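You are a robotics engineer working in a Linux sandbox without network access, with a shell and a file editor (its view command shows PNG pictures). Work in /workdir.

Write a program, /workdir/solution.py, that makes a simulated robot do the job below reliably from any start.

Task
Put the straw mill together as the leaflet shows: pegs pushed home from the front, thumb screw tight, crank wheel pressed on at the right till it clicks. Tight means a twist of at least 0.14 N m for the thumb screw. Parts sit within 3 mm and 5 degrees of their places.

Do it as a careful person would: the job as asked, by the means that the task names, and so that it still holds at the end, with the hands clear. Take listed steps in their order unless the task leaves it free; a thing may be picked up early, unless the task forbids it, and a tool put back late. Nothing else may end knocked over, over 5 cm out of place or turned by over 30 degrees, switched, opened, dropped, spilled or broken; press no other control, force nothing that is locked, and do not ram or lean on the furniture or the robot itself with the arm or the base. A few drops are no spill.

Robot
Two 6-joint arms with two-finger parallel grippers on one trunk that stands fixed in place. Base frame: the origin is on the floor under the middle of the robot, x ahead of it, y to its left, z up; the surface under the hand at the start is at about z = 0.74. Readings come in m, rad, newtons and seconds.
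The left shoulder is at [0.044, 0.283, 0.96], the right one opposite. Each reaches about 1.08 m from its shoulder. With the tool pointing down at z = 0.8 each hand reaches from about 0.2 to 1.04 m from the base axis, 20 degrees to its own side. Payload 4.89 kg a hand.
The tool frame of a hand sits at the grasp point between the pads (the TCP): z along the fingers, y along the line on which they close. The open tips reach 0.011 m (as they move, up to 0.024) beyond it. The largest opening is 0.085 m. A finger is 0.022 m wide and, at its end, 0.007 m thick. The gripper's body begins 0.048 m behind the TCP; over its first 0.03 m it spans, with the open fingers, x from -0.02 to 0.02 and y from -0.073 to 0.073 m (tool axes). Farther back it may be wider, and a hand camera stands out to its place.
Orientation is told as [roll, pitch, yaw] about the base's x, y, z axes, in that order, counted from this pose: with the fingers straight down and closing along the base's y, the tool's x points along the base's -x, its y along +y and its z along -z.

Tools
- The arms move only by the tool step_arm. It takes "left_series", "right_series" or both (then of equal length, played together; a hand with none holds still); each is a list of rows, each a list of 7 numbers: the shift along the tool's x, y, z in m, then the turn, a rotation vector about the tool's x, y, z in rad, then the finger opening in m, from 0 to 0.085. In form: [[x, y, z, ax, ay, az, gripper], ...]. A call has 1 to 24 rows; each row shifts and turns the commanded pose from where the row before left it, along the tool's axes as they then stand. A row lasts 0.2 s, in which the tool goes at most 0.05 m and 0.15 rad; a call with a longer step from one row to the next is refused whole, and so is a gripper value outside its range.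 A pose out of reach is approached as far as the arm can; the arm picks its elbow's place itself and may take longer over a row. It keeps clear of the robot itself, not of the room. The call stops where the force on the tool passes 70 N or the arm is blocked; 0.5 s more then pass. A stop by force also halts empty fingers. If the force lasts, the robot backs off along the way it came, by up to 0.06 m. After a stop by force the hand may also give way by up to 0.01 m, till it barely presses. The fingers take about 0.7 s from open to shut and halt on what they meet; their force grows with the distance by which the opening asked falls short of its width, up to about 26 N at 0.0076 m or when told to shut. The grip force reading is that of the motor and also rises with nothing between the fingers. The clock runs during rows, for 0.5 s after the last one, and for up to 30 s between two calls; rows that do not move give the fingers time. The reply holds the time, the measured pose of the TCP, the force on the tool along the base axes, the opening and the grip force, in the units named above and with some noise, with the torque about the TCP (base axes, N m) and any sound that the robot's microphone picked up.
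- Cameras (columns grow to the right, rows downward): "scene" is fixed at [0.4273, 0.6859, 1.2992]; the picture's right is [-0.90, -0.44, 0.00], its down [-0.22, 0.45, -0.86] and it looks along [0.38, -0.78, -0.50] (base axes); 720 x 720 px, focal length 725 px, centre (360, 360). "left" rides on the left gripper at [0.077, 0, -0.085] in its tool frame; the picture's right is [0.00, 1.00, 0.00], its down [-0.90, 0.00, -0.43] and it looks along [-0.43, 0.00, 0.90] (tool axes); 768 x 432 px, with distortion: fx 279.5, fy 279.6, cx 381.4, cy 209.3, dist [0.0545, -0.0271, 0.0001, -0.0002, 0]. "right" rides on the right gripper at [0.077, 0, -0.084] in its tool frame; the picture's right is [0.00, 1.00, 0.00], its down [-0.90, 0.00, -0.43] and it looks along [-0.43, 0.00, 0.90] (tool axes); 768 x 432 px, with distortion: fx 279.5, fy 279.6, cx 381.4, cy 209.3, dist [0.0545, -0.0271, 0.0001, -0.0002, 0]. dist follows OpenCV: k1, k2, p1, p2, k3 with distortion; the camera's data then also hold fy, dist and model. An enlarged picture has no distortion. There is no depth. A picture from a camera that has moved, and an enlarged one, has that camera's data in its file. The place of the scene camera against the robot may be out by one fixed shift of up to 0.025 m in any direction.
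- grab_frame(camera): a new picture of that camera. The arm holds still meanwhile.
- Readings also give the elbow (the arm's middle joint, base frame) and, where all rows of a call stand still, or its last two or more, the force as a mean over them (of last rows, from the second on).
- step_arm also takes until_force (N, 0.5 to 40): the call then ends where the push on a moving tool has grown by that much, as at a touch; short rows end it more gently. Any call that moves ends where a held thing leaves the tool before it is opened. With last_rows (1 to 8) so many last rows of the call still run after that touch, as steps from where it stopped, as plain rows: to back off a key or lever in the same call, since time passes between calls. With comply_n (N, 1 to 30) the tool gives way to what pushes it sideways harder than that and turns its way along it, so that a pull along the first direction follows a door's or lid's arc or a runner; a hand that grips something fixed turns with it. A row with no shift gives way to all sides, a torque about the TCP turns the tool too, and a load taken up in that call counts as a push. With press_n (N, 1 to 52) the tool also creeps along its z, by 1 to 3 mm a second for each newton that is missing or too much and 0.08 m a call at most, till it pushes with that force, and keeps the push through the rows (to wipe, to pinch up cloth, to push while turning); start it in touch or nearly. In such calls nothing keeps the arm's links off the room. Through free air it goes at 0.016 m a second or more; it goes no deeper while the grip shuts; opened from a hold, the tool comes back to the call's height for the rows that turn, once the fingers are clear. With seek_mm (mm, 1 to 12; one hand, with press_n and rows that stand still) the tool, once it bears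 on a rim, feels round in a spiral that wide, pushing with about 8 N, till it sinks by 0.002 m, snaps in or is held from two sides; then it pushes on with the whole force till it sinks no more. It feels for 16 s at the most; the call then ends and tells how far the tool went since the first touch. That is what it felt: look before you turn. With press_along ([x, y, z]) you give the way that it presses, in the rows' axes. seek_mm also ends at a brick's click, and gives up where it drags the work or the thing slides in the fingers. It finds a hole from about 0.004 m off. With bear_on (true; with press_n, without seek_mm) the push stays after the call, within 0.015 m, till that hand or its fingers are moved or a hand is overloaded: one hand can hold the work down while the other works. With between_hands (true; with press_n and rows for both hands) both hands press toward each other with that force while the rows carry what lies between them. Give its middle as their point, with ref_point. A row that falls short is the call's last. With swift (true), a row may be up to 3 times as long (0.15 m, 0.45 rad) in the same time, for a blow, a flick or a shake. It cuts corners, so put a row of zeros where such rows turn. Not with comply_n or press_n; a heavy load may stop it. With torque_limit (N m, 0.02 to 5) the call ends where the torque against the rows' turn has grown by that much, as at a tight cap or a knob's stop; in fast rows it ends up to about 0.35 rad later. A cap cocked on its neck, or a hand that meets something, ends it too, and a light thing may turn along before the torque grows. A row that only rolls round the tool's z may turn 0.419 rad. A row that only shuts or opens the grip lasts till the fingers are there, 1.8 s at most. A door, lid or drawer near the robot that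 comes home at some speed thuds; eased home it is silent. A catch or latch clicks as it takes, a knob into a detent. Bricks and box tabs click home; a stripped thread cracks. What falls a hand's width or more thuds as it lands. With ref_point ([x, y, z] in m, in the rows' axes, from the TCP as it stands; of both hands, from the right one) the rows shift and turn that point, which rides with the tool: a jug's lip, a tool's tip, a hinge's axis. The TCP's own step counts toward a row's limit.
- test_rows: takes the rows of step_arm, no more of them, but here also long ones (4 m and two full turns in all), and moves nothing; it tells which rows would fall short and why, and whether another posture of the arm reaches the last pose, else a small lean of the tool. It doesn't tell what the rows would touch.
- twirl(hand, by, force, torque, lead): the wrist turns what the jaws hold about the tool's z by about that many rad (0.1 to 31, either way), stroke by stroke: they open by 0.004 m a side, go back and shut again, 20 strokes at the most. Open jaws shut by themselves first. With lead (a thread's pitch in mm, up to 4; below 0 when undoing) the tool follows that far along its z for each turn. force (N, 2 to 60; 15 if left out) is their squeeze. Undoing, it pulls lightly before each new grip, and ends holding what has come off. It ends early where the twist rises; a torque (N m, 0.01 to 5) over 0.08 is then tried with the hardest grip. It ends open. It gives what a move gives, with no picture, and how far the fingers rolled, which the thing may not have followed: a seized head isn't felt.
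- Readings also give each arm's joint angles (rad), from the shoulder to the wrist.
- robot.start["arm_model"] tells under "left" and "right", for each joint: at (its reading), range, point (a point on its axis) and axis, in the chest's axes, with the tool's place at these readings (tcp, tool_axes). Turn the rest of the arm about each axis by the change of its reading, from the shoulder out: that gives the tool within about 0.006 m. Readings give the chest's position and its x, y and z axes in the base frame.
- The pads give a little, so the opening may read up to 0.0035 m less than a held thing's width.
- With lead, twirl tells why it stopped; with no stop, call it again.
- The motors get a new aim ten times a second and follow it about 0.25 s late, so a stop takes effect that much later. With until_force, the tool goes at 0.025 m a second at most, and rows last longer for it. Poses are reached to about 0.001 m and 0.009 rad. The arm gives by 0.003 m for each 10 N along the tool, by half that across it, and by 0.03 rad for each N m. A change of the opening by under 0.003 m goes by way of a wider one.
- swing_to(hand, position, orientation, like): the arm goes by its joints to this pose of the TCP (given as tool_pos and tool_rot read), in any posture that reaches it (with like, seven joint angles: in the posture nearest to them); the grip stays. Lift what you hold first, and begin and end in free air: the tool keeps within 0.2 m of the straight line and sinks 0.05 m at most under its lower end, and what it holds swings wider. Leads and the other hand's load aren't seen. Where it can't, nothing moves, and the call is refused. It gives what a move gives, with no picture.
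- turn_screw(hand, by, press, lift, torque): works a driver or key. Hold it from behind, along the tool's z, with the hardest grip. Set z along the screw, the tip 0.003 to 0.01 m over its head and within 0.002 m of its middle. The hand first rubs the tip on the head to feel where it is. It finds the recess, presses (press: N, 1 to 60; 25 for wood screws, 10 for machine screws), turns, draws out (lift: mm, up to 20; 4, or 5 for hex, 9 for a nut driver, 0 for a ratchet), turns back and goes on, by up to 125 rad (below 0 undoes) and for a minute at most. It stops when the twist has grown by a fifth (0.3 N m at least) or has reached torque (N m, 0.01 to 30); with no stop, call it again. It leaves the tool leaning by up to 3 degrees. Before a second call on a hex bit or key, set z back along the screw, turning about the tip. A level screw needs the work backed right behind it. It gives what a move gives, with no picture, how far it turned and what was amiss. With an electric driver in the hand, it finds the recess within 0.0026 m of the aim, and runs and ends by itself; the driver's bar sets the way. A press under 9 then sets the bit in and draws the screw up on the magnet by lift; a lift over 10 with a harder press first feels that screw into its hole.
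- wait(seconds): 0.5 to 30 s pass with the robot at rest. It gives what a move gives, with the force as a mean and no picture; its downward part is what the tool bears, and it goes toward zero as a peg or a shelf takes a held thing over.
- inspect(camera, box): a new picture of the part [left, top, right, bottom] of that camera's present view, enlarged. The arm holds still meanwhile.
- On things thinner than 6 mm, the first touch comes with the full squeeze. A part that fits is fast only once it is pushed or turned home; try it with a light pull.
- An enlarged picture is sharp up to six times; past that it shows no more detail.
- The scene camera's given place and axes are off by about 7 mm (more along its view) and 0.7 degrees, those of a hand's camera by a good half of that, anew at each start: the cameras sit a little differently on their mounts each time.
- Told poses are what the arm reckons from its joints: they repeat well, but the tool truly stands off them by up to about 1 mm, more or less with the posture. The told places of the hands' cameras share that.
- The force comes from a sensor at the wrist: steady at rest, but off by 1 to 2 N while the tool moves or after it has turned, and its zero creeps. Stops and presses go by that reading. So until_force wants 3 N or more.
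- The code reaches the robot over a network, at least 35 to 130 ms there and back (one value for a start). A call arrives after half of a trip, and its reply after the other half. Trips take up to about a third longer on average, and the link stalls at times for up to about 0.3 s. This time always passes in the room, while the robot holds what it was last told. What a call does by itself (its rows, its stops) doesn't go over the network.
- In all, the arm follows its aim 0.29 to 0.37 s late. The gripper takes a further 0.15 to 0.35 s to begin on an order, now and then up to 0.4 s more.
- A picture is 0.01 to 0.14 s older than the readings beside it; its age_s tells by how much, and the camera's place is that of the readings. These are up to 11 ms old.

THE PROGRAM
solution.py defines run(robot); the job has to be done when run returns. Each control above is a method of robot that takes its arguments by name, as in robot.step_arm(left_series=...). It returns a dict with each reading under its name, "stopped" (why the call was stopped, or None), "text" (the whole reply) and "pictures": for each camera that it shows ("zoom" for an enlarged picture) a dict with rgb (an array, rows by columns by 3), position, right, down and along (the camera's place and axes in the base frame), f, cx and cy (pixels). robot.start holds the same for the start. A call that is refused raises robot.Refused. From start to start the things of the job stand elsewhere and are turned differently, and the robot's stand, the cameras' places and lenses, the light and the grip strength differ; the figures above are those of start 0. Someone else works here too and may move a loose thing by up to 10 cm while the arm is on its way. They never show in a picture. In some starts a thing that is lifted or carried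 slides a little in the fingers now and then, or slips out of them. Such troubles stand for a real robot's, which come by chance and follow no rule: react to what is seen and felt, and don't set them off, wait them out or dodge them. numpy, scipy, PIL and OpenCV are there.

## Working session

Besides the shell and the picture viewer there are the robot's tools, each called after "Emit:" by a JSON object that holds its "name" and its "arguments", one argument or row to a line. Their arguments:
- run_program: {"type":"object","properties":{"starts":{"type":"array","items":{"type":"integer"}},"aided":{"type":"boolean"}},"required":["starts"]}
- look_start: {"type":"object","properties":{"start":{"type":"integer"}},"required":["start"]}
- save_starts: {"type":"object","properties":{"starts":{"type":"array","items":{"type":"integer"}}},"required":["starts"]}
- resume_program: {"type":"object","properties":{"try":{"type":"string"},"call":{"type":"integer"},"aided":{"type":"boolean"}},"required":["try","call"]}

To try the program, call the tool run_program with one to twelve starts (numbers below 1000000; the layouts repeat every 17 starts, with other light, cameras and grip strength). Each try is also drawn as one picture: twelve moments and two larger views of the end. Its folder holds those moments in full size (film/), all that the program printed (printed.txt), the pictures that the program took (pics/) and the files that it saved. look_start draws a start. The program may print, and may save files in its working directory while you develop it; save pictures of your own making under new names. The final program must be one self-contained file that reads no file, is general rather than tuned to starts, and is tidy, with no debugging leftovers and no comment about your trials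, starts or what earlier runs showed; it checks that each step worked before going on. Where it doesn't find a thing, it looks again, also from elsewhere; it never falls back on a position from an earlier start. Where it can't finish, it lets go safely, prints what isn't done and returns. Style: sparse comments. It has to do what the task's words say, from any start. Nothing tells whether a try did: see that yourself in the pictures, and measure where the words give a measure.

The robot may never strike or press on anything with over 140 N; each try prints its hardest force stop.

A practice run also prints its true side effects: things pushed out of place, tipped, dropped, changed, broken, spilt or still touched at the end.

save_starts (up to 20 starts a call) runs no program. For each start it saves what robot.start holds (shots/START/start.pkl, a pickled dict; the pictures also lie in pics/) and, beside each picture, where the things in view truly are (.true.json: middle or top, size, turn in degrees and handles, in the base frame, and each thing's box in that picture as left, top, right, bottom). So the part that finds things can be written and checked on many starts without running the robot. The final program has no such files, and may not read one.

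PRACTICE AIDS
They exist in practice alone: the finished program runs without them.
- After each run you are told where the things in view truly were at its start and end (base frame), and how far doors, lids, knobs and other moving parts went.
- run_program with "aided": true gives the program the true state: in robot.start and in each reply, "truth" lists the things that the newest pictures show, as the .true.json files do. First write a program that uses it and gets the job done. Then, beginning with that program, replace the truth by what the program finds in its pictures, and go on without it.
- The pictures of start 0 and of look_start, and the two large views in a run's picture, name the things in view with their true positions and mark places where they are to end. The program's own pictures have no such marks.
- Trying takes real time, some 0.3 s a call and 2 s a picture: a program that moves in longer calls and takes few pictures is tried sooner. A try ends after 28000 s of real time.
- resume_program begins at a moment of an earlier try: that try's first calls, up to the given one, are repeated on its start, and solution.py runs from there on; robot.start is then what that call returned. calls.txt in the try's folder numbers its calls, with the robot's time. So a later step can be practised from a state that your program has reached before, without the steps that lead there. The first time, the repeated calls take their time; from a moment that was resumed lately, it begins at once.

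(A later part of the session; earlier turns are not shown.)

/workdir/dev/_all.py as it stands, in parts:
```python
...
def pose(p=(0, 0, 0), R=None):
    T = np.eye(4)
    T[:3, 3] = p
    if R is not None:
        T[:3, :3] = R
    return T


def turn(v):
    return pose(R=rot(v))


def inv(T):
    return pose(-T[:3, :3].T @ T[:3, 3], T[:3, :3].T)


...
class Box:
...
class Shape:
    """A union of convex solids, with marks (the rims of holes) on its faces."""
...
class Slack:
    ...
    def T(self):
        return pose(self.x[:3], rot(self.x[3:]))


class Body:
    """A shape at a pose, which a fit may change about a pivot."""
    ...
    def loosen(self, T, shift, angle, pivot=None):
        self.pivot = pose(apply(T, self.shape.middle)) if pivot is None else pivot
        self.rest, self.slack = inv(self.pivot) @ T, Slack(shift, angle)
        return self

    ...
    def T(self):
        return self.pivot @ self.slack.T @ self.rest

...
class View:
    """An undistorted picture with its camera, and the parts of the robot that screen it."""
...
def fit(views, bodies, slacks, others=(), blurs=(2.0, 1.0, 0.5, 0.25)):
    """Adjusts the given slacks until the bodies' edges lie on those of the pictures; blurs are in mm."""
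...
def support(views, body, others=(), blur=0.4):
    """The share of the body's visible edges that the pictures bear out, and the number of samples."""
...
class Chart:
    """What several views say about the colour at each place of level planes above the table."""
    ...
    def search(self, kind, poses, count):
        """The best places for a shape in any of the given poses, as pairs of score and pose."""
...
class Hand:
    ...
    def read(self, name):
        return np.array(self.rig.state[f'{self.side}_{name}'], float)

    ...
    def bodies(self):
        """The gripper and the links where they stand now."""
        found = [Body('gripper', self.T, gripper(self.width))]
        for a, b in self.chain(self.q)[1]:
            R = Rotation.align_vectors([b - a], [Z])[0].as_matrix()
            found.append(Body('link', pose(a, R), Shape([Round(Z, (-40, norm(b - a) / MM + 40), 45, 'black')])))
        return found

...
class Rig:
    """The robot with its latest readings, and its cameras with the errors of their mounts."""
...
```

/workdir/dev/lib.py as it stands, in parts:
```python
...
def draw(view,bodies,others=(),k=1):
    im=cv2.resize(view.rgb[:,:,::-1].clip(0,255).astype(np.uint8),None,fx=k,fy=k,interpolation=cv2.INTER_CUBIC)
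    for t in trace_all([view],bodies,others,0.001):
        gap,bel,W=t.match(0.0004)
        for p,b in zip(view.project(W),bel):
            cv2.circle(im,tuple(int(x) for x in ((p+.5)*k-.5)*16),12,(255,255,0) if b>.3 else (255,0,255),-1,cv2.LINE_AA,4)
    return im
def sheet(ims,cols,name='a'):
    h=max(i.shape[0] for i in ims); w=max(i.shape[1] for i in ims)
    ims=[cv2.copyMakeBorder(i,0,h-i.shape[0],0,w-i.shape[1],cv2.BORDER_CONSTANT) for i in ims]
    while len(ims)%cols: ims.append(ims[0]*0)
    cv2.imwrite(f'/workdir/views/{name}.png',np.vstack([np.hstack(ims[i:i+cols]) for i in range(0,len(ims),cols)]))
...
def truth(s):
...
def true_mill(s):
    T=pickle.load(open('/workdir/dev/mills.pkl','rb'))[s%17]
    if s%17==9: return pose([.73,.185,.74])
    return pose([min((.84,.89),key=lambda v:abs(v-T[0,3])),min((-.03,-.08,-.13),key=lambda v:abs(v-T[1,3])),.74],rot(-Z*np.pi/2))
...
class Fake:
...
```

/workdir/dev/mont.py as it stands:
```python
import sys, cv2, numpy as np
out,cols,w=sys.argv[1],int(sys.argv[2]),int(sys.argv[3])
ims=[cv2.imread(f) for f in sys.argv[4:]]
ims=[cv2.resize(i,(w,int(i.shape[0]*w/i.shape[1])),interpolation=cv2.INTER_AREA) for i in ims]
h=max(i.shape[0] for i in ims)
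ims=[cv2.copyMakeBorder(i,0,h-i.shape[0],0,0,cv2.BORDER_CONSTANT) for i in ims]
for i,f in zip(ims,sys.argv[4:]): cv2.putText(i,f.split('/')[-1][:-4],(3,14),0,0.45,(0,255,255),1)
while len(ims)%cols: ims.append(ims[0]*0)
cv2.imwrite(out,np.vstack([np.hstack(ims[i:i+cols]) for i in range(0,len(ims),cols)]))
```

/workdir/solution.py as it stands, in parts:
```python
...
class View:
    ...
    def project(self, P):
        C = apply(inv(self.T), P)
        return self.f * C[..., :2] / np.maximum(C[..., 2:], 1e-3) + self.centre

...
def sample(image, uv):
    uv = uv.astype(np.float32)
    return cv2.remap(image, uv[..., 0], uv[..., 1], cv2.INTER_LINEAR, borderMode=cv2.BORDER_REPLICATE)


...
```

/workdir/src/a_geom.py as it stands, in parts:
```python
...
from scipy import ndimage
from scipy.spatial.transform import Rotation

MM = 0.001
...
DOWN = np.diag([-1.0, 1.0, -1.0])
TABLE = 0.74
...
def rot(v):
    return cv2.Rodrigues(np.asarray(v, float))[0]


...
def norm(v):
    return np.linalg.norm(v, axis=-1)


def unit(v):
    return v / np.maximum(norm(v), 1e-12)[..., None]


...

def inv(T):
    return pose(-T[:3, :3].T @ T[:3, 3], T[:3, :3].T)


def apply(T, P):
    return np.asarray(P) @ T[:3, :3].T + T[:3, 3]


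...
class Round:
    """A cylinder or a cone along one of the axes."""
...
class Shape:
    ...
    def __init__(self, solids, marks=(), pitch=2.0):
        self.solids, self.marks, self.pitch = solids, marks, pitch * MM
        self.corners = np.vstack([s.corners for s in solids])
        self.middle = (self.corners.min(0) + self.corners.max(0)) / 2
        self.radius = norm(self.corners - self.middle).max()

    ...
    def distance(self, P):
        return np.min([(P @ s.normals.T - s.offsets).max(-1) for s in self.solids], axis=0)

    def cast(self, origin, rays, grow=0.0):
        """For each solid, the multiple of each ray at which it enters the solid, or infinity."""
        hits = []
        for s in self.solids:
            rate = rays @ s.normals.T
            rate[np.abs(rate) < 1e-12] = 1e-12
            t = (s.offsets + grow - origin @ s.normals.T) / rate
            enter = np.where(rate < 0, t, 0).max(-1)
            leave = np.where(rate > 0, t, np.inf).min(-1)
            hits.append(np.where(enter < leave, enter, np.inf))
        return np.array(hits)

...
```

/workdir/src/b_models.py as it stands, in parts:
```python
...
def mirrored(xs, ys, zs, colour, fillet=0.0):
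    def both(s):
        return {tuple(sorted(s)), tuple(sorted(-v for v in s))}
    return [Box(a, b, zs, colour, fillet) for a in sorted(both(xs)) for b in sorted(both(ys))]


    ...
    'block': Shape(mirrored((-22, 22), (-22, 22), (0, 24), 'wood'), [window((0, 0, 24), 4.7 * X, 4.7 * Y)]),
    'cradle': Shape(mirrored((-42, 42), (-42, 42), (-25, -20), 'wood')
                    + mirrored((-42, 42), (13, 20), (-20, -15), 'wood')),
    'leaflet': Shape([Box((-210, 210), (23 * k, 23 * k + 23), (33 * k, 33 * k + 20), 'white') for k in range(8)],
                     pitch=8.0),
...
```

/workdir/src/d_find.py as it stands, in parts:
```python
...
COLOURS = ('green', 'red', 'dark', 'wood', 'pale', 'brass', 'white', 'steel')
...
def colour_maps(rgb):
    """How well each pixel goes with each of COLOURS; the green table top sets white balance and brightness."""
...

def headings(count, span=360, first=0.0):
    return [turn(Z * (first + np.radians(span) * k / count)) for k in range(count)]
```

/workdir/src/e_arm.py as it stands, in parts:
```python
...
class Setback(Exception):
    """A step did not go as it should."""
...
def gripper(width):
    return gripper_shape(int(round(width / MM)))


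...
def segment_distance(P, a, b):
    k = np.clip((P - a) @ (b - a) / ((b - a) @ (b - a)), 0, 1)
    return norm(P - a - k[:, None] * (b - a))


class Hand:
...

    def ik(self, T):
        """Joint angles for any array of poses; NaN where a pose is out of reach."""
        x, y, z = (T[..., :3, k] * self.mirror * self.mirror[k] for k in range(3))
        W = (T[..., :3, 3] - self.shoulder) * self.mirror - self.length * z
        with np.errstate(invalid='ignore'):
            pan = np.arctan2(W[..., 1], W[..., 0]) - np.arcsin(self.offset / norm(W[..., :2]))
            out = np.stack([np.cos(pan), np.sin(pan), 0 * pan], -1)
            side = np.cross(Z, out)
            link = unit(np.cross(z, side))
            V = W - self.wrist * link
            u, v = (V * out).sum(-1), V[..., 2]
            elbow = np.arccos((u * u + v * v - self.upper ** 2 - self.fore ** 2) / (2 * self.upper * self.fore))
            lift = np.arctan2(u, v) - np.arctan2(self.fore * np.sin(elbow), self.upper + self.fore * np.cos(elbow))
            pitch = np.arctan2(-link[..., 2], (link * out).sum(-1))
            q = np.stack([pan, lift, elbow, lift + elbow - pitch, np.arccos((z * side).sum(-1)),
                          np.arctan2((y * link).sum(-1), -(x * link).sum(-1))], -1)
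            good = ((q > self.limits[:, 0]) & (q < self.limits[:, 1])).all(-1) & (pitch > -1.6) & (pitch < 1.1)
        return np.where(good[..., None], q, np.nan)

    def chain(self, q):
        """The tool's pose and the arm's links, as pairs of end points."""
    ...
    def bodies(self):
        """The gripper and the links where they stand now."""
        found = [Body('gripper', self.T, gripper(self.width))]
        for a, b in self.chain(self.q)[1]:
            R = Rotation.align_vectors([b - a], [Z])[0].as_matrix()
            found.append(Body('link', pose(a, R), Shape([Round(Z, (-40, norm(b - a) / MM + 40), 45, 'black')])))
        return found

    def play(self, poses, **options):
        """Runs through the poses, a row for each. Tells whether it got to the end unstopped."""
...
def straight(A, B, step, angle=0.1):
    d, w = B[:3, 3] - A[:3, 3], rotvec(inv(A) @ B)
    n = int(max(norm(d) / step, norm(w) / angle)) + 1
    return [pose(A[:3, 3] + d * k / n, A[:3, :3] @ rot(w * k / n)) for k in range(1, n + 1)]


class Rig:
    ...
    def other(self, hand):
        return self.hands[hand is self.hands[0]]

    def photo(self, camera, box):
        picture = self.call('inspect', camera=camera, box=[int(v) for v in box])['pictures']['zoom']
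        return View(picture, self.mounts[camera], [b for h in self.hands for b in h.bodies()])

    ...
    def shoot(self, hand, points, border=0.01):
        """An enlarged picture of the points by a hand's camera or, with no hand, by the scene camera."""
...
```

View /workdir/views/a.png

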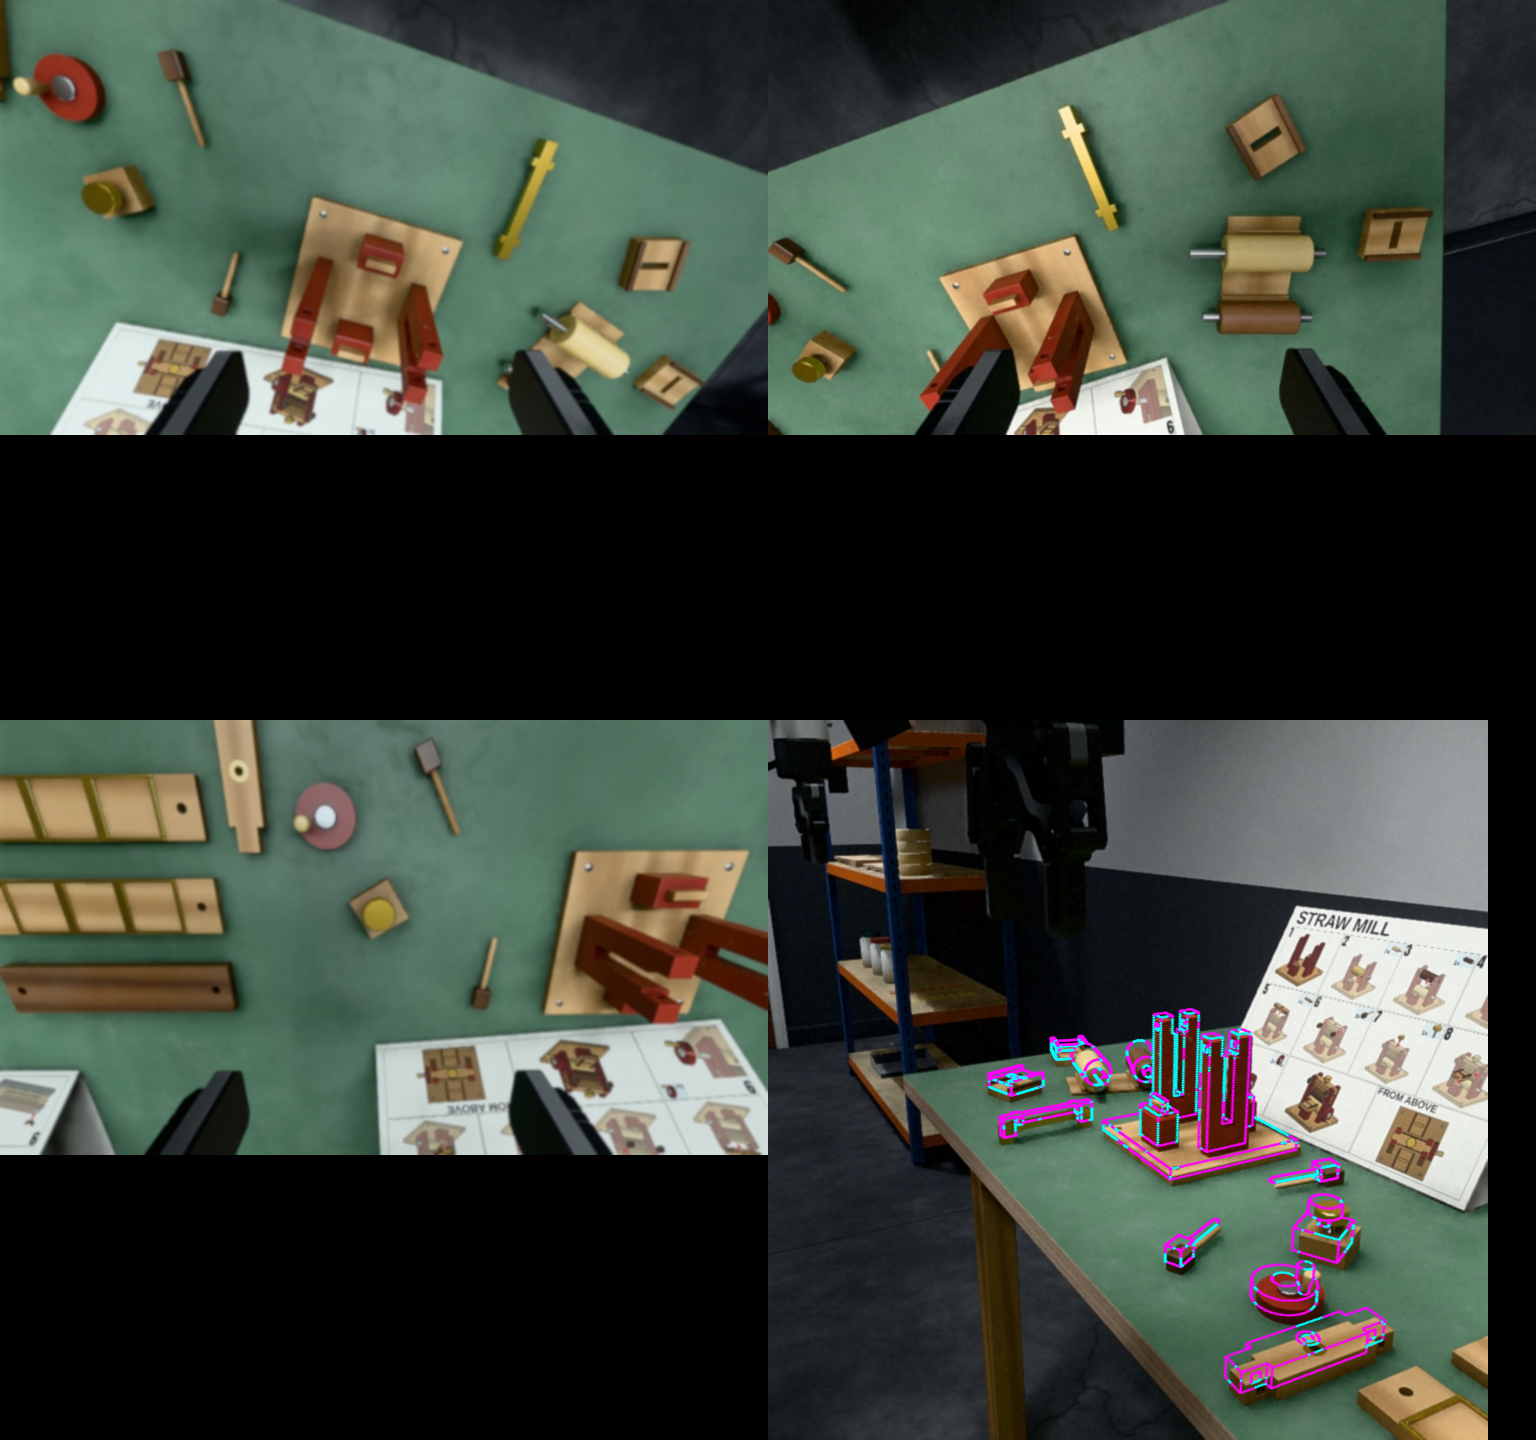

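```bash
cd /workdir/dev && sed -i 's/hits.append(np.where(enter < leave, enter, np.inf))/hits.append(np.where((enter > 0) \& (enter < leave), enter, np.inf))/' ../src/a_geom.py && sed -i '/if s==17: print/d' s1.py && python s1.py
```

```text
17 [(0.67, array([ 5., -5.]), np.float64(180.0)), (0.59, array([-20.,  -5.]), np.float64(180.0))] 1.7
   [ 1.99 -0.96  0.02] (0.8613431316956541, 5417) 4.2
   pale roller 0.69*(3,-6) 0.47 0.47 0.45 0.39 8.0
   dark roller 0.55 0.50 0.48 0.46 0.44*(4,-176) 8.6
   saddle 0.76*(2,1) 0.61 0.57 0.47 0.43 10.2
   bridge 0.59 0.53 0.51*(16,165) 0.50 0.49 11.1
   peg 0.62*(3,-0) 0.57*(3,-1) 0.51 0.51 0.50 12.7
   screw 0.66*(1,-88) 0.40 0.35 0.35 0.33 12.9
   guide 0.79*(2,6) 0.77*(2,-3) 0.64 0.57 0.56 13.6
   wheel 0.75*(2,-11) 0.38 0.33 0.32 0.31 14.2
   block 0.78*(1,90) 0.65 0.63 0.63 0.59 14.4
2 [(0.62, array([0., 5.]), np.float64(180.0)), (0.47, array([  0., -20.]), np.float64(180.0))] 1.7
   [ 1.45  1.36 -0.24] (0.9341024980524452, 5664) 3.0
   pale roller 0.75*(3,-3) 0.54 0.52 0.39 0.37 6.1
   dark roller 0.63*(6,-173) 0.54 0.45 0.44 0.43 6.5
   saddle 0.75*(4,-2) 0.57 0.56 0.42 0.42 7.3
   bridge 0.93*(1,-179) 0.67 0.65 0.61 0.54 7.8
   peg 0.67*(2,-4) 0.63*(3,-7) 0.53 0.49 0.49 8.9
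   screw 0.86*(2,150) 0.34 0.33 0.33 0.33 9.0
   guide 0.86*(1,180) 0.85*(2,178) 0.63 0.62 0.61 9.5
   wheel 0.86*(1,15) 0.32 0.30 0.30 0.30 9.9
   block 0.70*(0,90) 0.68 0.67 0.64 0.64 10.0
3 [(0.63, array([0., 5.]), np.float64(180.0)), (0.56, array([-25.,  10.]), np.float64(-165.0))] 1.5
   [ 0.02 -2.69 -0.3 ] (0.8595833444027069, 4995) 2.7
   pale roller 0.59*(5,-5) 0.48 0.46 0.45 0.41 5.7
   dark roller 0.58 0.54 0.53*(5,-175) 0.50 0.50 6.1
   saddle 0.74*(3,0) 0.57 0.54 0.43 0.41 7.0
   bridge 0.62 0.62 0.60*(6,2) 0.60 0.57 7.7
   peg 0.61 0.58*(5,-3) 0.58 0.57 0.55*(2,0) 9.1
   screw 0.65*(5,-100) 0.56 0.41 0.39 0.37 9.2
   guide 0.77*(3,-179) 0.74*(3,4) 0.70 0.66 0.65 9.9
   wheel 0.75*(3,3) 0.44 0.43 0.36 0.36 10.5
   block 0.77 0.70 0.67 0.64 0.64 10.7
5 [(0.67, array([-5.,  0.]), np.float64(180.0)), (0.55, array([ -5., -25.]), np.float64(180.0))] 1.6
   [-0.05 -0.72  0.02] (0.9500054399046877, 5693) 3.0
   pale roller 0.67*(7,1) 0.48 0.46 0.40 0.37 6.1
   dark roller 0.49*(4,-169) 0.48 0.42 0.41 0.40 6.6
   saddle 0.80*(2,3) 0.63 0.61 0.52 0.45 7.5
   bridge 0.81*(3,5) 0.70 0.62 0.54 0.53 8.0
   peg 0.70*(2,-2) 0.58*(4,-4) 0.51 0.49 0.49 9.0
   screw 0.72*(2,-45) 0.33 0.33 0.33 0.33 9.1
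   guide 0.83*(1,6) 0.82*(1,176) 0.66 0.64 0.63 9.6
   wheel 0.84*(1,-2) 0.33 0.32 0.32 0.31 10.2
   block 0.73 0.71*(3,-174) 0.71 0.69 0.69 10.3
6 [(0.61, array([-5.,  0.]), np.float64(180.0)), (0.52, array([-30.,   0.]), np.float64(180.0))] 1.5
   [ 2.61 -2.72 -0.26] (0.9356832871993103, 4931) 2.7
   pale roller 0.58*(2,-4) 0.40 0.39 0.38 0.36 5.5
   dark roller 0.50 0.47 0.46 0.46 0.44 6.1
   saddle 0.88*(4,-1) 0.68 0.66 0.55 0.49 7.1
   bridge 0.80*(2,-178) 0.63 0.62 0.57 0.53 7.8
   peg 0.74*(4,1) 0.69*(4,-4) 0.53 0.52 0.51 9.2
   screw 0.81*(5,175) 0.39 0.38 0.38 0.37 9.3
   guide 0.81*(3,5) 0.78*(4,179) 0.71 0.68 0.68 10.0
   wheel 0.82*(3,-10) 0.35 0.30 0.30 0.29 10.6
   block 0.76 0.76 0.73 0.72 0.69 10.7
9 [(0.73, array([ 0., -5.]), np.float64(0.0)), (0.49, array([  0., -30.]), np.float64(0.0))] 1.6
   [ 2.35  5.27 -0.51] (0.9539689859049956, 6773) 2.9
   pale roller 0.62*(1,-9) 0.46 0.41 0.35 0.33 5.9
   dark roller 0.58*(1,0) 0.40 0.38 0.37 0.37 6.4
   saddle 0.60*(1,179) 0.47 0.43 0.34 0.32 7.3
   bridge 0.90*(3,179) 0.66 0.65 0.54 0.50 7.9
   peg 0.72*(5,-4) 0.69*(2,4) 0.57 0.53 0.48 9.3
   screw 0.90*(9,88) 0.46 0.41 0.37 0.36 9.4
   guide 0.86*(3,-2) 0.85*(2,176) 0.61 0.59 0.58 10.1
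   wheel 0.85*(2,-6) 0.32 0.28 0.27 0.27 10.7
   block 0.70 0.69 0.64 0.61 0.61 10.8
```

View /workdir/views/a.png

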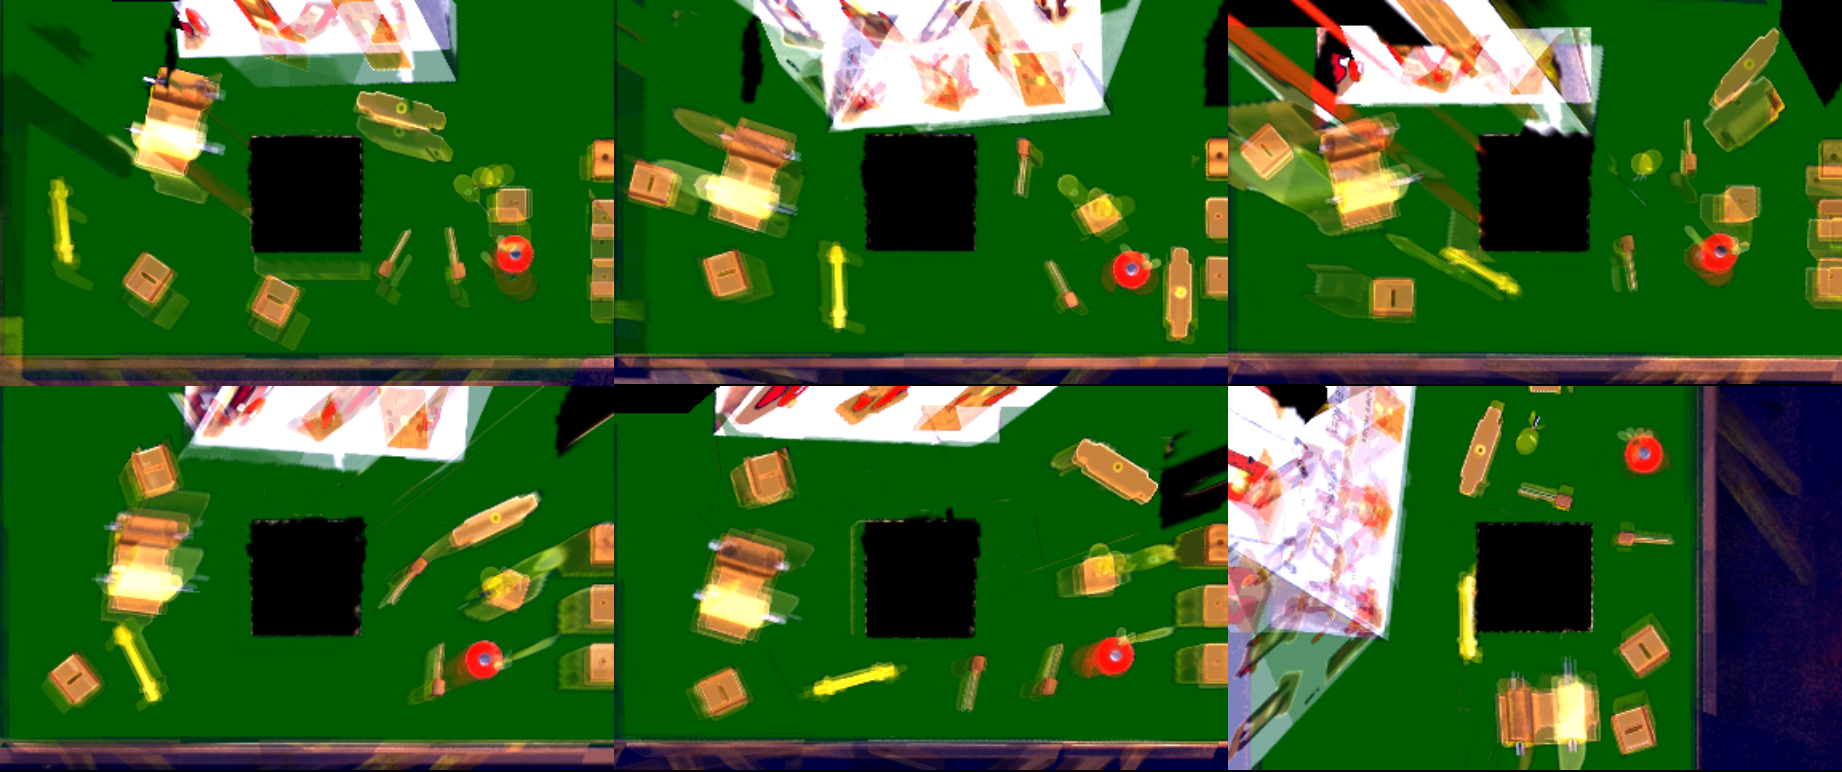

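```bash
cd /workdir/dev && python - <<'E'
p='/workdir/src/b_models.py'; s=open(p).read()
a=s.index("    'leaflet'")
s=s[:a]+"""    'leaflet': Shape([Box((-210, 210), (40 * k, 40 * k + 40), (0, 2), 'white') for k in range(8)], pitch=8.0),
}
"""
open(p,'w').write(s)
E
cat > s2.py <<'E'
from lib import *
ims=[]
for s in (17,2,3,9):
    start,log=pickle.load(open(f'/workdir/runs/007_start{s}/survey.pkl','rb'))
    rig=Rig(Fake(start)); views=[]
    for side,p,st in log:
        rig.state=st
        views.append(View(p,rig.mounts[side],[b for h in rig.hands for b in h.bodies()]))
    t=time.time()
    M=true_mill(s)
    mill=Body('mill',M); mill.loosen(mill.T,(.02,.02,.001),(0,0,.2))
    fit(views,[mill],[mill.slack,*rig.mounts.values()],blurs=(8,5,3,2)); fit(views,[mill],[mill.slack,*rig.mounts.values(),*[v.slack for v in views]],blurs=(1,.5,.3))
    print(rig.mounts['scene'].x*1000,support(views[-1:],mill))
    ch=Chart(views[:-1],mill.T[:2,3]-.55,mill.T[:2,3]+.55,0.006,[mill])
    R=pose(R=mill.T[:3,:3])
    r=ch.search('leaflet',[R@turn(Z*np.radians(a+b))@turn(X*np.radians(55)) for a in (0,180) for b in range(-15,16,5)],3)
    print([(round(a,2),(inv(M)@T)[:2,3]) for a,T in r],time.time()-t)
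    L=Body('leaflet',r[0][1]); L.loosen(L.T,(.03,.03,.0005),(.05,0,.1),L.T@turn(-X*np.radians(55)))
    fit(views,[L],[L.slack],[mill],(10,6,3,2,1)); print(L.slack.x*1000,support(views,L,[mill],1))
    B=truth(s); B+=[Body('cradle',b.T) for b in B if 'roller' in b.kind]
    ims+=[draw(views[5],[L,mill]+B),cv2.resize(draw(views[8],[L,mill]),(435,435))]
sheet([np.hstack(ims[i:i+2]) for i in range(0,8,2)],2)
E
python s2.py; python mont.py ../views/a.png 1 1800 ../views/a.png
```

```text
[ 7.6   8.69 12.33 13.08  9.02  6.98] (0.9515060222269212, 978)
[(0.32, array([0.07, 0.24])), (0.31, array([-0.04,  0.23])), (0.31, array([-0.09,  0.23]))] 4.045363187789917
[ 20.01   5.63   1.54 -20.97   0.    27.88] (0.4852257290873426, 379)
[ 4.7   6.58 22.54 13.48 -4.16  5.93] (0.9719868710636108, 1209)
[(0.38, array([0.08, 0.11])), (0.37, array([0.06, 0.23])), (0.37, array([0.01, 0.18]))] 4.13773250579834
[ -4.49  11.36   3.02 -38.8   -0.    -7.59] (0.8161080343700347, 427)
[ 60.46  -3.13  47.82  -9.92 -38.7   53.72] (0.5348471862590596, 1154)
[(0.36, array([-0.12,  0.15])), (0.34, array([-0.17,  0.16])), (0.34, array([-0.09,  0.15]))] 4.642662763595581
[ 16.49   3.69   1.05 -40.24  -0.    -0.23] (0.5096828162808338, 503)
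[ 15.2    2.72 -11.7    3.23  -0.99  12.39] (0.9437644858528208, 1257)
[(0.5, array([0.12, 0.21])), (0.48, array([0.1 , 0.37])), (0.48, array([0.13, 0.38]))] 4.861881256103516
[  0.67   9.06   2.37  90.58  -0.   -26.57] (0.9361460619896759, 447)
```

View /workdir/views/a.png

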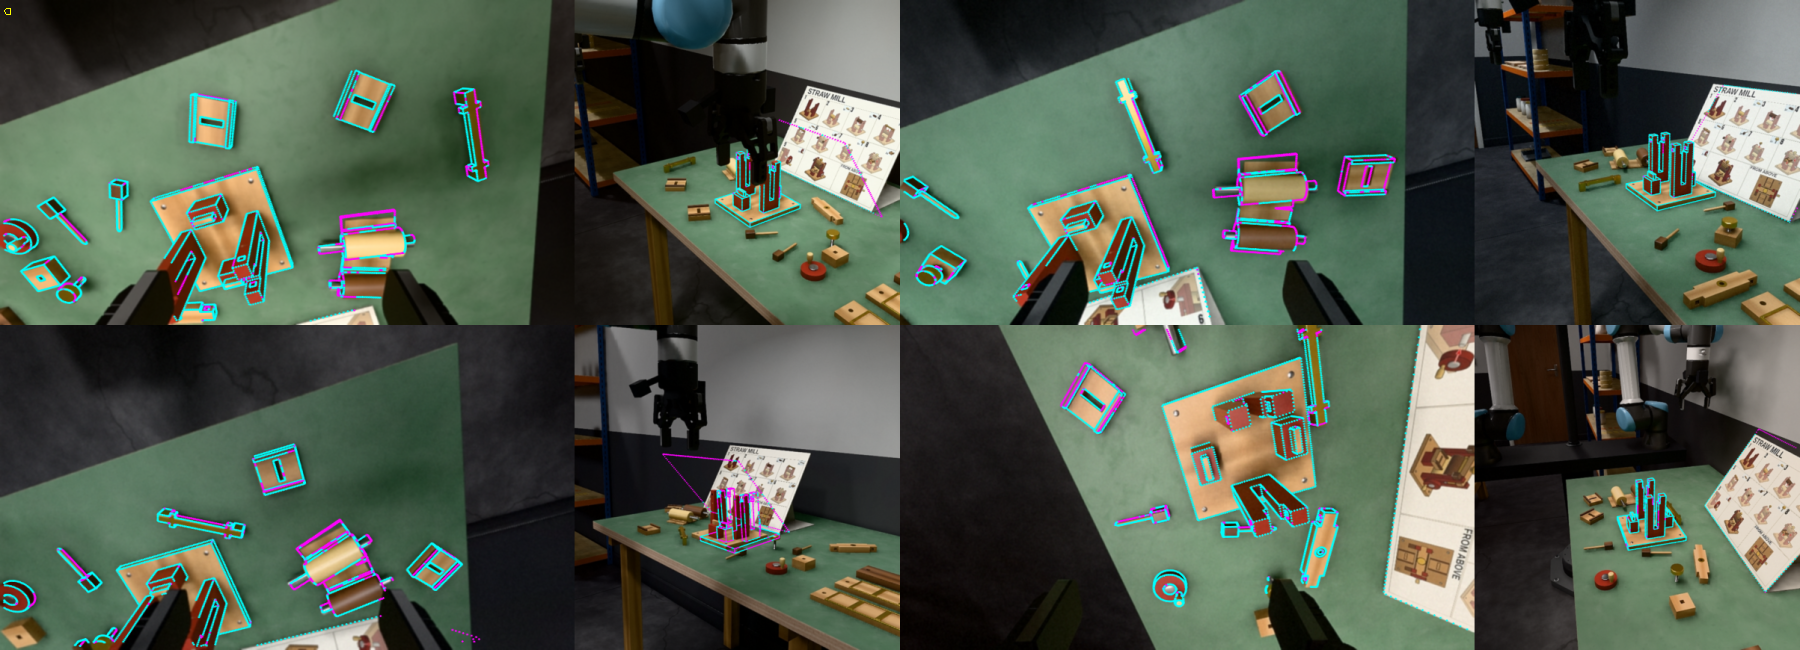

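```bash
cd /workdir && python - <<'E'
p='/workdir/src/b_models.py'; s=open(p).read()
s=s.replace("(40 * k, 40 * k + 40)","(41 * k, 41 * k + 41)").replace("""mirrored((-42, 42), (-42, 42), (-25, -20), 'wood')
                    + mirrored((-42, 42), (13, 20), (-20, -15), 'wood')""","""mirrored((-40, 40), (-38, 38), (-25, -20), 'wood')
                    + mirrored((-40, 40), (13, 20), (-20, -15), 'wood')""")
open(p,'w').write(s)
p='/workdir/src/a_geom.py'; s=open(p).read()
s=s.replace("""        self.middle = (self.corners.min(0) + self.corners.max(0)) / 2
""","""        self.lo, self.hi = self.corners.min(0), self.corners.max(0)
        self.middle = (self.lo + self.hi) / 2
""")
s=s.replace("""def inv(T):""","""def turned(axis, degrees):
    return [turn(axis * np.radians(d)) for d in degrees]


def inv(T):""")
open(p,'w').write(s)
p='/workdir/src/e_arm.py'; s=open(p).read()
s=s.replace("""            found.append(Body('link', pose(a, R), Shape([Round(Z, (-40, norm(b - a) / MM + 40), 45, 'black')])))""","""            tube = Round(Z, (-40, norm(b - a) / MM + 40), 45, 'black')
            found.append(Body('link', pose(a, R), Shape([tube], pitch=15.0)))""")
s=s.replace("""    def photo(self, camera, box):
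""","""    def photo(self, camera, box=None):
        rows, columns = self.lenses[camera]['rgb'].shape[:2]
        wide = [0, 0, columns, rows] if camera == 'scene' else [0.13 * columns, 0, 0.87 * columns, 0.74 * rows]
""").replace("for v in box])","for v in box or wide])")
open(p,'w').write(s)
p='/workdir/src/d_find.py'; s=open(p).read()
s=s[:s.index("def headings")].rstrip()+"\n"
open(p,'w').write(s)
E
cat > src/f_paths.py <<'E'


# ---------------------------------------------------------------- moving clear of things

class Obstacles:
    """Points on all that an arm has to keep clear of."""
    FAR = 0.04

    def __init__(self, bodies, points):
        P = np.vstack([points] + [apply(b.T, b.shape.skin) for b in bodies])
        self.points = P[P[:, 2] > TABLE + 2 * MM]
        self.tall = P[P[:, 2] > TABLE + 0.04][::5]

    def gap(self, shape, T, far=FAR):
        P, corners = self.points, apply(T, shape.corners)
        for k, lo, hi in zip(range(3), corners.min(0) - far, corners.max(0) + far):
            P = P[(P[:, k] > lo) & (P[:, k] < hi)]
        P = apply(inv(T), P)
        P = P[((P > shape.lo - far) & (P < shape.hi + far)).all(1)]
        return shape.distance(P).min(initial=far)

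    def link_gap(self, hand, q):
        links = hand.chain(q)[1]
        gaps = [segment_distance(self.tall, a, b).min(initial=1.0) for a, b in links]
        return min(*gaps, links[..., 2].min() - TABLE - 0.04) - hand.LINK

    def arm_gap(self, hand, T):
        """The least distance of the arm and its load from anything; negative where the pose is out of reach."""
        q = hand.ik(T)
        if np.isnan(q[0]):
            return -1.0
        solids = [(gripper(hand.width), T)] + ([(hand.load.shape, T @ inv(hand.grip))] if hand.load else [])
        gaps = [min(self.gap(s, S), apply(S, s.corners)[:, 2].min() - TABLE) for s, S in solids]
        return min(*gaps, self.link_gap(hand, q))


def raised(hand, T, level):
    """The pose lifted to the level, and drawn in as far as the arm's reach demands."""
    inward = unit((hand.shoulder - T[:3, 3]) * [1, 1, 0])
    poses = np.array([pose(max(level - T[2, 3], 0) * Z + d * inward) @ T for d in np.arange(0, 0.3, 0.01)])
    return poses[np.isfinite(hand.ik(poses)[:, 0]).argmax()]


def sweep(hand, A, B):
    """Poses from A to B that turn as the joints would and, where that is in reach, keep to the straight line."""
    qa, qb = hand.ik(np.array([A, B]), strict=False)
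    if np.isnan(qa + qb).any():
        return straight(A, B, 0.02)
    n = int(max(norm(B[:3, 3] - A[:3, 3]) / 0.02, np.abs(qb - qa).max() / 0.1)) + 1
    shares = np.arange(1, n) / n
    arcs = [hand.chain(qa + (qb - qa) * k)[0] for k in shares]
    line = [pose(A[:3, 3] + (B - A)[:3, 3] * k, T[:3, :3]) for k, T in zip(shares, arcs)]
    smooth = np.abs(np.diff(hand.ik(np.array(line + [B])), axis=0, prepend=[qa])).max() < 0.3
    return (line if smooth else arcs) + [B]


def route(hand, goal, obstacles):
    """The best of the ways at several heights, as rows that slow down near things; None if none is clear."""
    start, best, lowest = hand.T, None, np.inf
    least = min(0.008, *(obstacles.arm_gap(hand, T) - 1.5 * MM for T in (start, goal)))
    for rise in (0, 0.03, 0.06, 0.1, 0.14, 0.19, 0.25, 0.32):
        cost = 6 * rise
        if cost > lowest:
            break
        level = min(start[2, 3], goal[2, 3]) + rise
        corners = [start, raised(hand, start, level), raised(hand, goal, level), goal]
        poses = [T for A, B in zip(corners, corners[1:]) if not np.allclose(A, B) for T in sweep(hand, A, B)] or [goal]
        gaps = list(itertools.takewhile(lambda gap: gap > least, (obstacles.arm_gap(hand, T) for T in poses)))
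        cost += np.sum(np.clip(1 - np.array(gaps) / 0.025, 0, 3) ** 2)
        if len(gaps) == len(poses) and cost < lowest:
            best, lowest = paced([start] + poses, np.clip(gaps, 0.008, 0.025 if hand.load else 0.04)), cost
    return best


def paced(poses, steps):
    """Rows along the poses with the given step lengths, easing in and out."""
    poses = np.array(poses)
    turns = Rotation.from_matrix(poses[:, :3, :3])
    rows = np.maximum(norm(np.diff(poses[:, :3, 3], axis=0)) / steps, (turns[:-1].inv() * turns[1:]).magnitude() / 0.13)
    clock = np.r_[0, np.cumsum(rows + 1e-6)]
    ticks = np.cumsum(np.convolve(np.ones(int(clock[-1]) + 1), np.ones(3)))
    ticks = np.minimum(ticks / ticks[-1] * clock[-1], clock[-1])
    places = np.array([np.interp(ticks, clock, poses[:, k, 3]) for k in range(3)]).T
    return [pose(p, R) for p, R in zip(places, Slerp(clock, turns)(ticks).as_matrix())]


def vantages(hand, target, distance, heading=0.0, lean=(0, 0)):
    """Tool poses that show the target beside the fingers; the later ones lean outward, for more reach."""
    out = unit((target - hand.shoulder) * [1, 1, 0])
    upright = rot(Z * (np.arctan2(out[1], out[0]) + np.radians(heading))) @ DOWN
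    sight = hand.camera[:3, 3] + distance * unit(np.array([-0.27, 0, 1]))
    for more in range(0, 50, 5):
        R = rot(np.cross(out, Z) * np.radians(lean[0] + more) + out * np.radians(lean[1])) @ upright
        T = pose(target - R @ sight, R)
        if hand.ik(T)[2] > 0.5:
            yield T
E
python - <<'E'
p='/workdir/src/e_arm.py'; s=open(p).read()
s=s.replace("def ik(self, T):","def ik(self, T, strict=True):").replace("return np.where(good[..., None], q, np.nan)","return np.where(good[..., None], q, np.nan) if strict else q")
open(p,'w').write(s)
p='/workdir/src/a_geom.py'; s=open(p).read()
s=s.replace("import Rotation","import Rotation, Slerp")
open(p,'w').write(s)
E
cat > src/h_bench.py <<'E'


# ---------------------------------------------------------------- the bench

class Bench:
    """What stands on the table, and the looking that finds it."""

    def __init__(self, rig):
        self.rig, self.mill = rig, None
        self.fixtures, self.loose, self.mounted = [], [], []
        self.clutter = np.zeros((0, 3))

    def things(self, but=None):
        return [b for b in self.fixtures + self.mounted + self.loose if b is not but]

    def obstacles(self, hand, but=None):
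        return Obstacles(self.things(but) + self.rig.other(hand).bodies(), self.clutter)

    def move(self, hand, goal):
        rows = route(hand, goal, self.obstacles(hand))
        if rows is None:
            raise Setback(f'no clear way for the {hand.side} arm')
        if not hand.play(rows):
            raise Setback(f'the {hand.side} arm was stopped on its way: {self.rig.state["stopped"]}')

    def park(self, hand):
        if norm(hand.T[:3, 3] - hand.home[:3, 3]) > 0.02:
            self.move(hand, hand.home)

    def travel(self, hand, goal):
        self.park(self.rig.other(hand))
        self.move(hand, goal)

    def face(self, hand, target, distance, heading=0.0, lean=(0, 0), above=0.0):
        """Brings a hand's camera to bear on the target, if there is room for that."""
        obstacles = Obstacles(self.things(), self.clutter)
        for farther in (1, 1.15, 1.3, 1.5):
            for T in vantages(hand, target, distance * farther, heading, lean):
                if T[2, 3] > TABLE + above and obstacles.arm_gap(hand, T) > 0.025:
                    self.travel(hand, T)
                    return True
        return False

    def overlook(self, targets, heading=0.0):
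        """Wide views of the targets from high above, each by the nearer hand."""
        views = []
        for hand in self.rig.hands:
            for target in targets:
                nearer = norm(target - hand.shoulder) <= norm(target - self.rig.other(hand).shoulder)
                if nearer and self.face(hand, target, 0.44, heading, above=0.32):
                    views.append(self.rig.photo(hand.side))
        return views

    def find_mill(self):
        views = []
        for x, y in ((0.8, 0.12), (0.55, 0.2), (0.9, 0.4), (0.5, 0.5)):
            views += self.overlook(np.array([(x, -y, TABLE), (x, y, TABLE)]))
            chart = Chart(views, (0.3, -0.7), (1.2, 0.7), 5 * MM)
            for _, T in chart.search('mill', turned(Z, range(0, 180, 15)), 3):
                self.mill = Body('mill', T).loosen(T, (0.02, 0.02, MM), (0, 0, 0.2))
                fit(views, [self.mill], [self.mill.slack], blurs=(8, 5))
                if self.calibrate(views) > 0.75:
                    self.fixtures.append(self.mill)
                    return views
                for slack in [*self.rig.mounts.values(), *(v.slack for v in views)]:
                    slack.x = np.zeros(6)
        raise Setback("the mill's frame was not found")

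    def calibrate(self, views, blurs=(4, 2.5, 1.5)):
        """Fits the mill together with the cameras' mounts."""
        slacks = [self.mill.slack, *self.rig.mounts.values()]
        fit(views, [self.mill], slacks, blurs=blurs)
        fit(views, [self.mill], slacks + [v.slack for v in views], blurs=(1, 0.5, 0.3))
        return support(views, self.mill)[0]

    def align_scene(self):
        """Turns the scene camera until the red cheeks lie where it sees red, then fits its mount."""
        for hand in self.rig.hands:
            self.park(hand)
        wide, mount, skin = self.rig.photo('scene'), self.rig.mounts['scene'], self.mill.shape.skin
        uv = wide.project(apply(self.mill.T, skin[skin[:, 2] > 0.02][::20]))
        shifts = np.array(list(itertools.product(range(-50, 51, 2), repeat=2)))
        red = colour_maps(wide.rgb)[..., COLOURS.index('red')]
        du, dv = shifts[sample(red, uv + shifts[:, None]).mean(1).argmax()]
        mount.x[3:5] += dv / wide.f, -du / wide.f
        close = self.rig.shoot(None, apply(self.mill.T, self.mill.shape.corners), 0.02)
        fit([wide, close], [self.mill], [mount], blurs=(3, 2, 1, 0.5, 0.3))
        note('scene', support([close], self.mill), mount.x * 1000)  #dbg
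        return wide

    def find_leaflet(self, views):
        """The leaflet stands behind the mill and faces its front, which the bare frame does not tell."""
        M = self.mill.T
        chart = Chart(views, M[:2, 3] - 0.55, M[:2, 3] + 0.55, 7 * MM, [self.mill])
        slope = turn(X * np.radians(53.5))
        headings = turned(Z, [a + b for a in (0, 180) for b in range(-16, 17, 4)])
        found = []
        for score, T in chart.search('leaflet', [pose(R=M[:3, :3]) @ h @ slope for h in headings], 6):
            leaflet = Body('leaflet', T).loosen(T, (0.03, 0.03, 0.5 * MM), (0.01, 0, 0.1), T @ inv(slope))
            fit(views, [leaflet], [leaflet.slack], [self.mill], (10, 6, 3, 1.5))
            found.append((score + support(views, leaflet, [self.mill], 1.0)[0], leaflet))
        score, leaflet = max(found, key=lambda f: f[0])
        note('leaflet', [round(f[0], 2) for f in found], leaflet.T[:2, 3])  #dbg
        if score < 0.9:
            return False
        if apply(inv(M), leaflet.middle)[1] < 0:
            self.mill.loosen(pose((TABLE - M[2, 3]) * Z) @ M @ turn(Z * np.pi), (0.01, 0.01, MM), (0, 0, 0.05))
        self.fixtures.append(leaflet)
        return True

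    def around_mill(self, heading=0.0):
        spots = [(0.32, 0.12), (0.32, -0.12), (0.1, -0.2), (0.1, 0.2)]
        return self.overlook(apply(self.mill.T, [(s * x, y, 0) for s in (1, -1) for x, y in spots]), heading)

    def survey(self):
        views = self.find_mill() + self.around_mill()
        self.calibrate(views)
        scene = self.align_scene()
        if not self.find_leaflet(views + [scene]):
            views += self.overlook(apply(self.mill.T, [(x, y, 0) for x in (-0.2, 0.2) for y in (-0.35, 0.35)]))
            if not self.find_leaflet(views + [scene]):
                raise Setback('the leaflet was not found')
        close = []
        for hand in self.rig.hands:
            for heading, lean in ((-90, (15, 20)), (0, (35, 0)), (0, (0, 0)), (90, (15, -20))):
                if self.face(hand, self.mill.middle, 0.25, heading, lean):
                    close.append(self.rig.shoot(hand, apply(self.mill.T, self.mill.shape.corners)))
        note('calib', self.calibrate(views + close, (2.5, 1.5)), len(close), self.mill.T[:3, 3] * 1000, *[self.rig.mounts[h.side].x * 1000 for h in self.rig.hands])  #dbg
        return views
E
cat > src/y_dev.py <<'E'


import pickle, time
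np.set_printoptions(precision=1, suppress=True, linewidth=200)
LOG, PICS, CALLS = [], [], [0]
def note(*a):
    line = f'[{CALLS[0]}] ' + ' '.join(f'{v:.2f}' if isinstance(v, float) else '(' + ' '.join(f'{u:.2f}' if isinstance(u, float) else str(u) for u in v) + ')' if isinstance(v, tuple) else str(v) for v in a)
    with open('log.txt', 'a') as f:
        f.write(line + '\n')
_call = Rig.call
def call(self, name, **kw):
    CALLS[0] += 1
    r = _call(self, name, **kw)
    if name == 'inspect':
        PICS.append((kw['camera'], r['pictures']['zoom'], {k: v for k, v in self.state.items() if k != 'pictures'}))
    with open('replies.txt', 'a') as f:
        f.write(f'[{CALLS[0]}] {name} ' + str({k: (len(v) if 'series' in k else v) for k, v in kw.items()}) + '\n' + r['text'] + '\n\n')
    return r
Rig.call = call
E
cat > src/probe4.py <<'E'

def run(robot):
    rig = Rig(robot)
    bench = Bench(rig)
    t = time.process_time()
    try:
        bench.survey()
    finally:
        note('cpu', time.process_time() - t)
        pickle.dump((robot.start, PICS), open('survey.pkl', 'wb'))
E
cat src/[a-m]_*.py src/y_dev.py src/probe4.py > solution.py; python -c "import solution"; df -h /workdir | tail -1
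```

```text
/dev/vda        252G  1.7G   80G   3% /
```

Emit:
{"name": "run_program", "arguments": {
  "starts": [3,9]
}}

```text
start 3: the program ran to its end; ended at 83 s after 44 calls; force stops 0; side effects: none; picture: runs/008_start3/film.png
truly, at the start (base frame, m): long pale roller middle [0.885, 0.123, 0.765], turned 110.0 degrees; short dark roller middle [0.96, 0.152, 0.765], turned 100.0 degrees; brass saddle middle [0.765, -0.047, 0.753], turned 60.0 degrees; beech bridge middle [1.086, -0.463, 0.749], turned 138.0 degrees; locking peg middle [0.78, -0.281, 0.749], turned 100.0 degrees; straw guide middle [0.723, 0.09, 0.75], turned 179.0 degrees; locking peg middle [0.966, -0.372, 0.749], turned -87.0 degrees; straw guide middle [0.954, 0.288, 0.75], turned 41.0 degrees; thumb screw middle [0.92, -0.301, 0.762], turned 100.0 degrees; crank wheel middle [0.797, -0.42, 0.76], turned -93.0 degrees
truly, at the end (base frame, m): long pale roller middle [0.885, 0.123, 0.765], turned 110.0 degrees; short dark roller middle [0.96, 0.152, 0.765], turned 100.0 degrees; brass saddle middle [0.765, -0.047, 0.753], turned 60.0 degrees; beech bridge middle [1.086, -0.463, 0.749], turned 138.0 degrees; locking peg middle [0.78, -0.281, 0.749], turned 100.0 degrees; straw guide middle [0.723, 0.09, 0.75], turned 179.0 degrees; locking peg middle [0.966, -0.372, 0.749], turned -87.0 degrees; straw guide middle [0.954, 0.288, 0.75], turned 41.0 degrees; thumb screw middle [0.92, -0.301, 0.762], turned 100.0 degrees; crank wheel middle [0.797, -0.42, 0.76], turned -93.0 degrees; straw mill leaflet middle [1.133, -0.003, 0.873], turned -90.0 degrees; roller rest middle [0.921, 0.142, 0.745], turned -76.0 degrees; screw block middle [0.87, -0.45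, 0.752], turned -90.0 degrees

start 9: the program ran to its end; ended at 85 s after 44 calls; force stops 0; side effects: none; picture: runs/008_start9/film.png
truly, at the start (base frame, m): long pale roller middle [0.526, 0.131, 0.765], turned -171.0 degrees; short dark roller middle [0.511, 0.21, 0.765], turned 180.0 degrees; brass saddle middle [0.667, 0.291, 0.753], turned -179.0 degrees; beech bridge middle [0.927, 0.274, 0.749], turned -19.0 degrees; locking peg middle [0.857, 0.173, 0.749], turned -16.0 degrees; straw guide middle [0.615, 0.018, 0.75], turned -146.0 degrees; locking peg middle [0.789, 0.017, 0.749], turned 176.0 degrees; straw guide middle [0.492, 0.035, 0.75], turned 107.0 degrees; thumb screw middle [0.966, 0.19, 0.762], turned -88.0 degrees; crank wheel middle [0.924, 0.019, 0.76], turned 36.0 degrees; straw mill leaflet middle [0.858, 0.498, 0.873], turned -6.0 degrees; roller rest middle [0.514, 0.17, 0.745], turned 4.0 degrees
truly, at the end (base frame, m): long pale roller middle [0.526, 0.131, 0.765], turned -171.0 degrees; short dark roller middle [0.511, 0.21, 0.765], turned 180.0 degrees; brass saddle middle [0.667, 0.291, 0.753], turned -179.0 degrees; beech bridge middle [0.927, 0.274, 0.749], turned -19.0 degrees; locking peg middle [0.857, 0.173, 0.749], turned -16.0 degrees; straw guide middle [0.615, 0.018, 0.75], turned -146.0 degrees; locking peg middle [0.789, 0.017, 0.749], turned 176.0 degrees; straw guide middle [0.492, 0.035, 0.75], turned 107.0 degrees; thumb screw middle [0.966, 0.19, 0.762], turned -88.0 degrees; crank wheel middle [0.924, 0.019, 0.76], turned 36.0 degrees; straw mill leaflet middle [0.858, 0.498, 0.873], turned -6.0 degrees; roller rest middle [0.514, 0.17, 0.745], turned 4.0 degrees;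 screw block middle [1.05, 0.17, 0.752], turned 0.0 degrees
```

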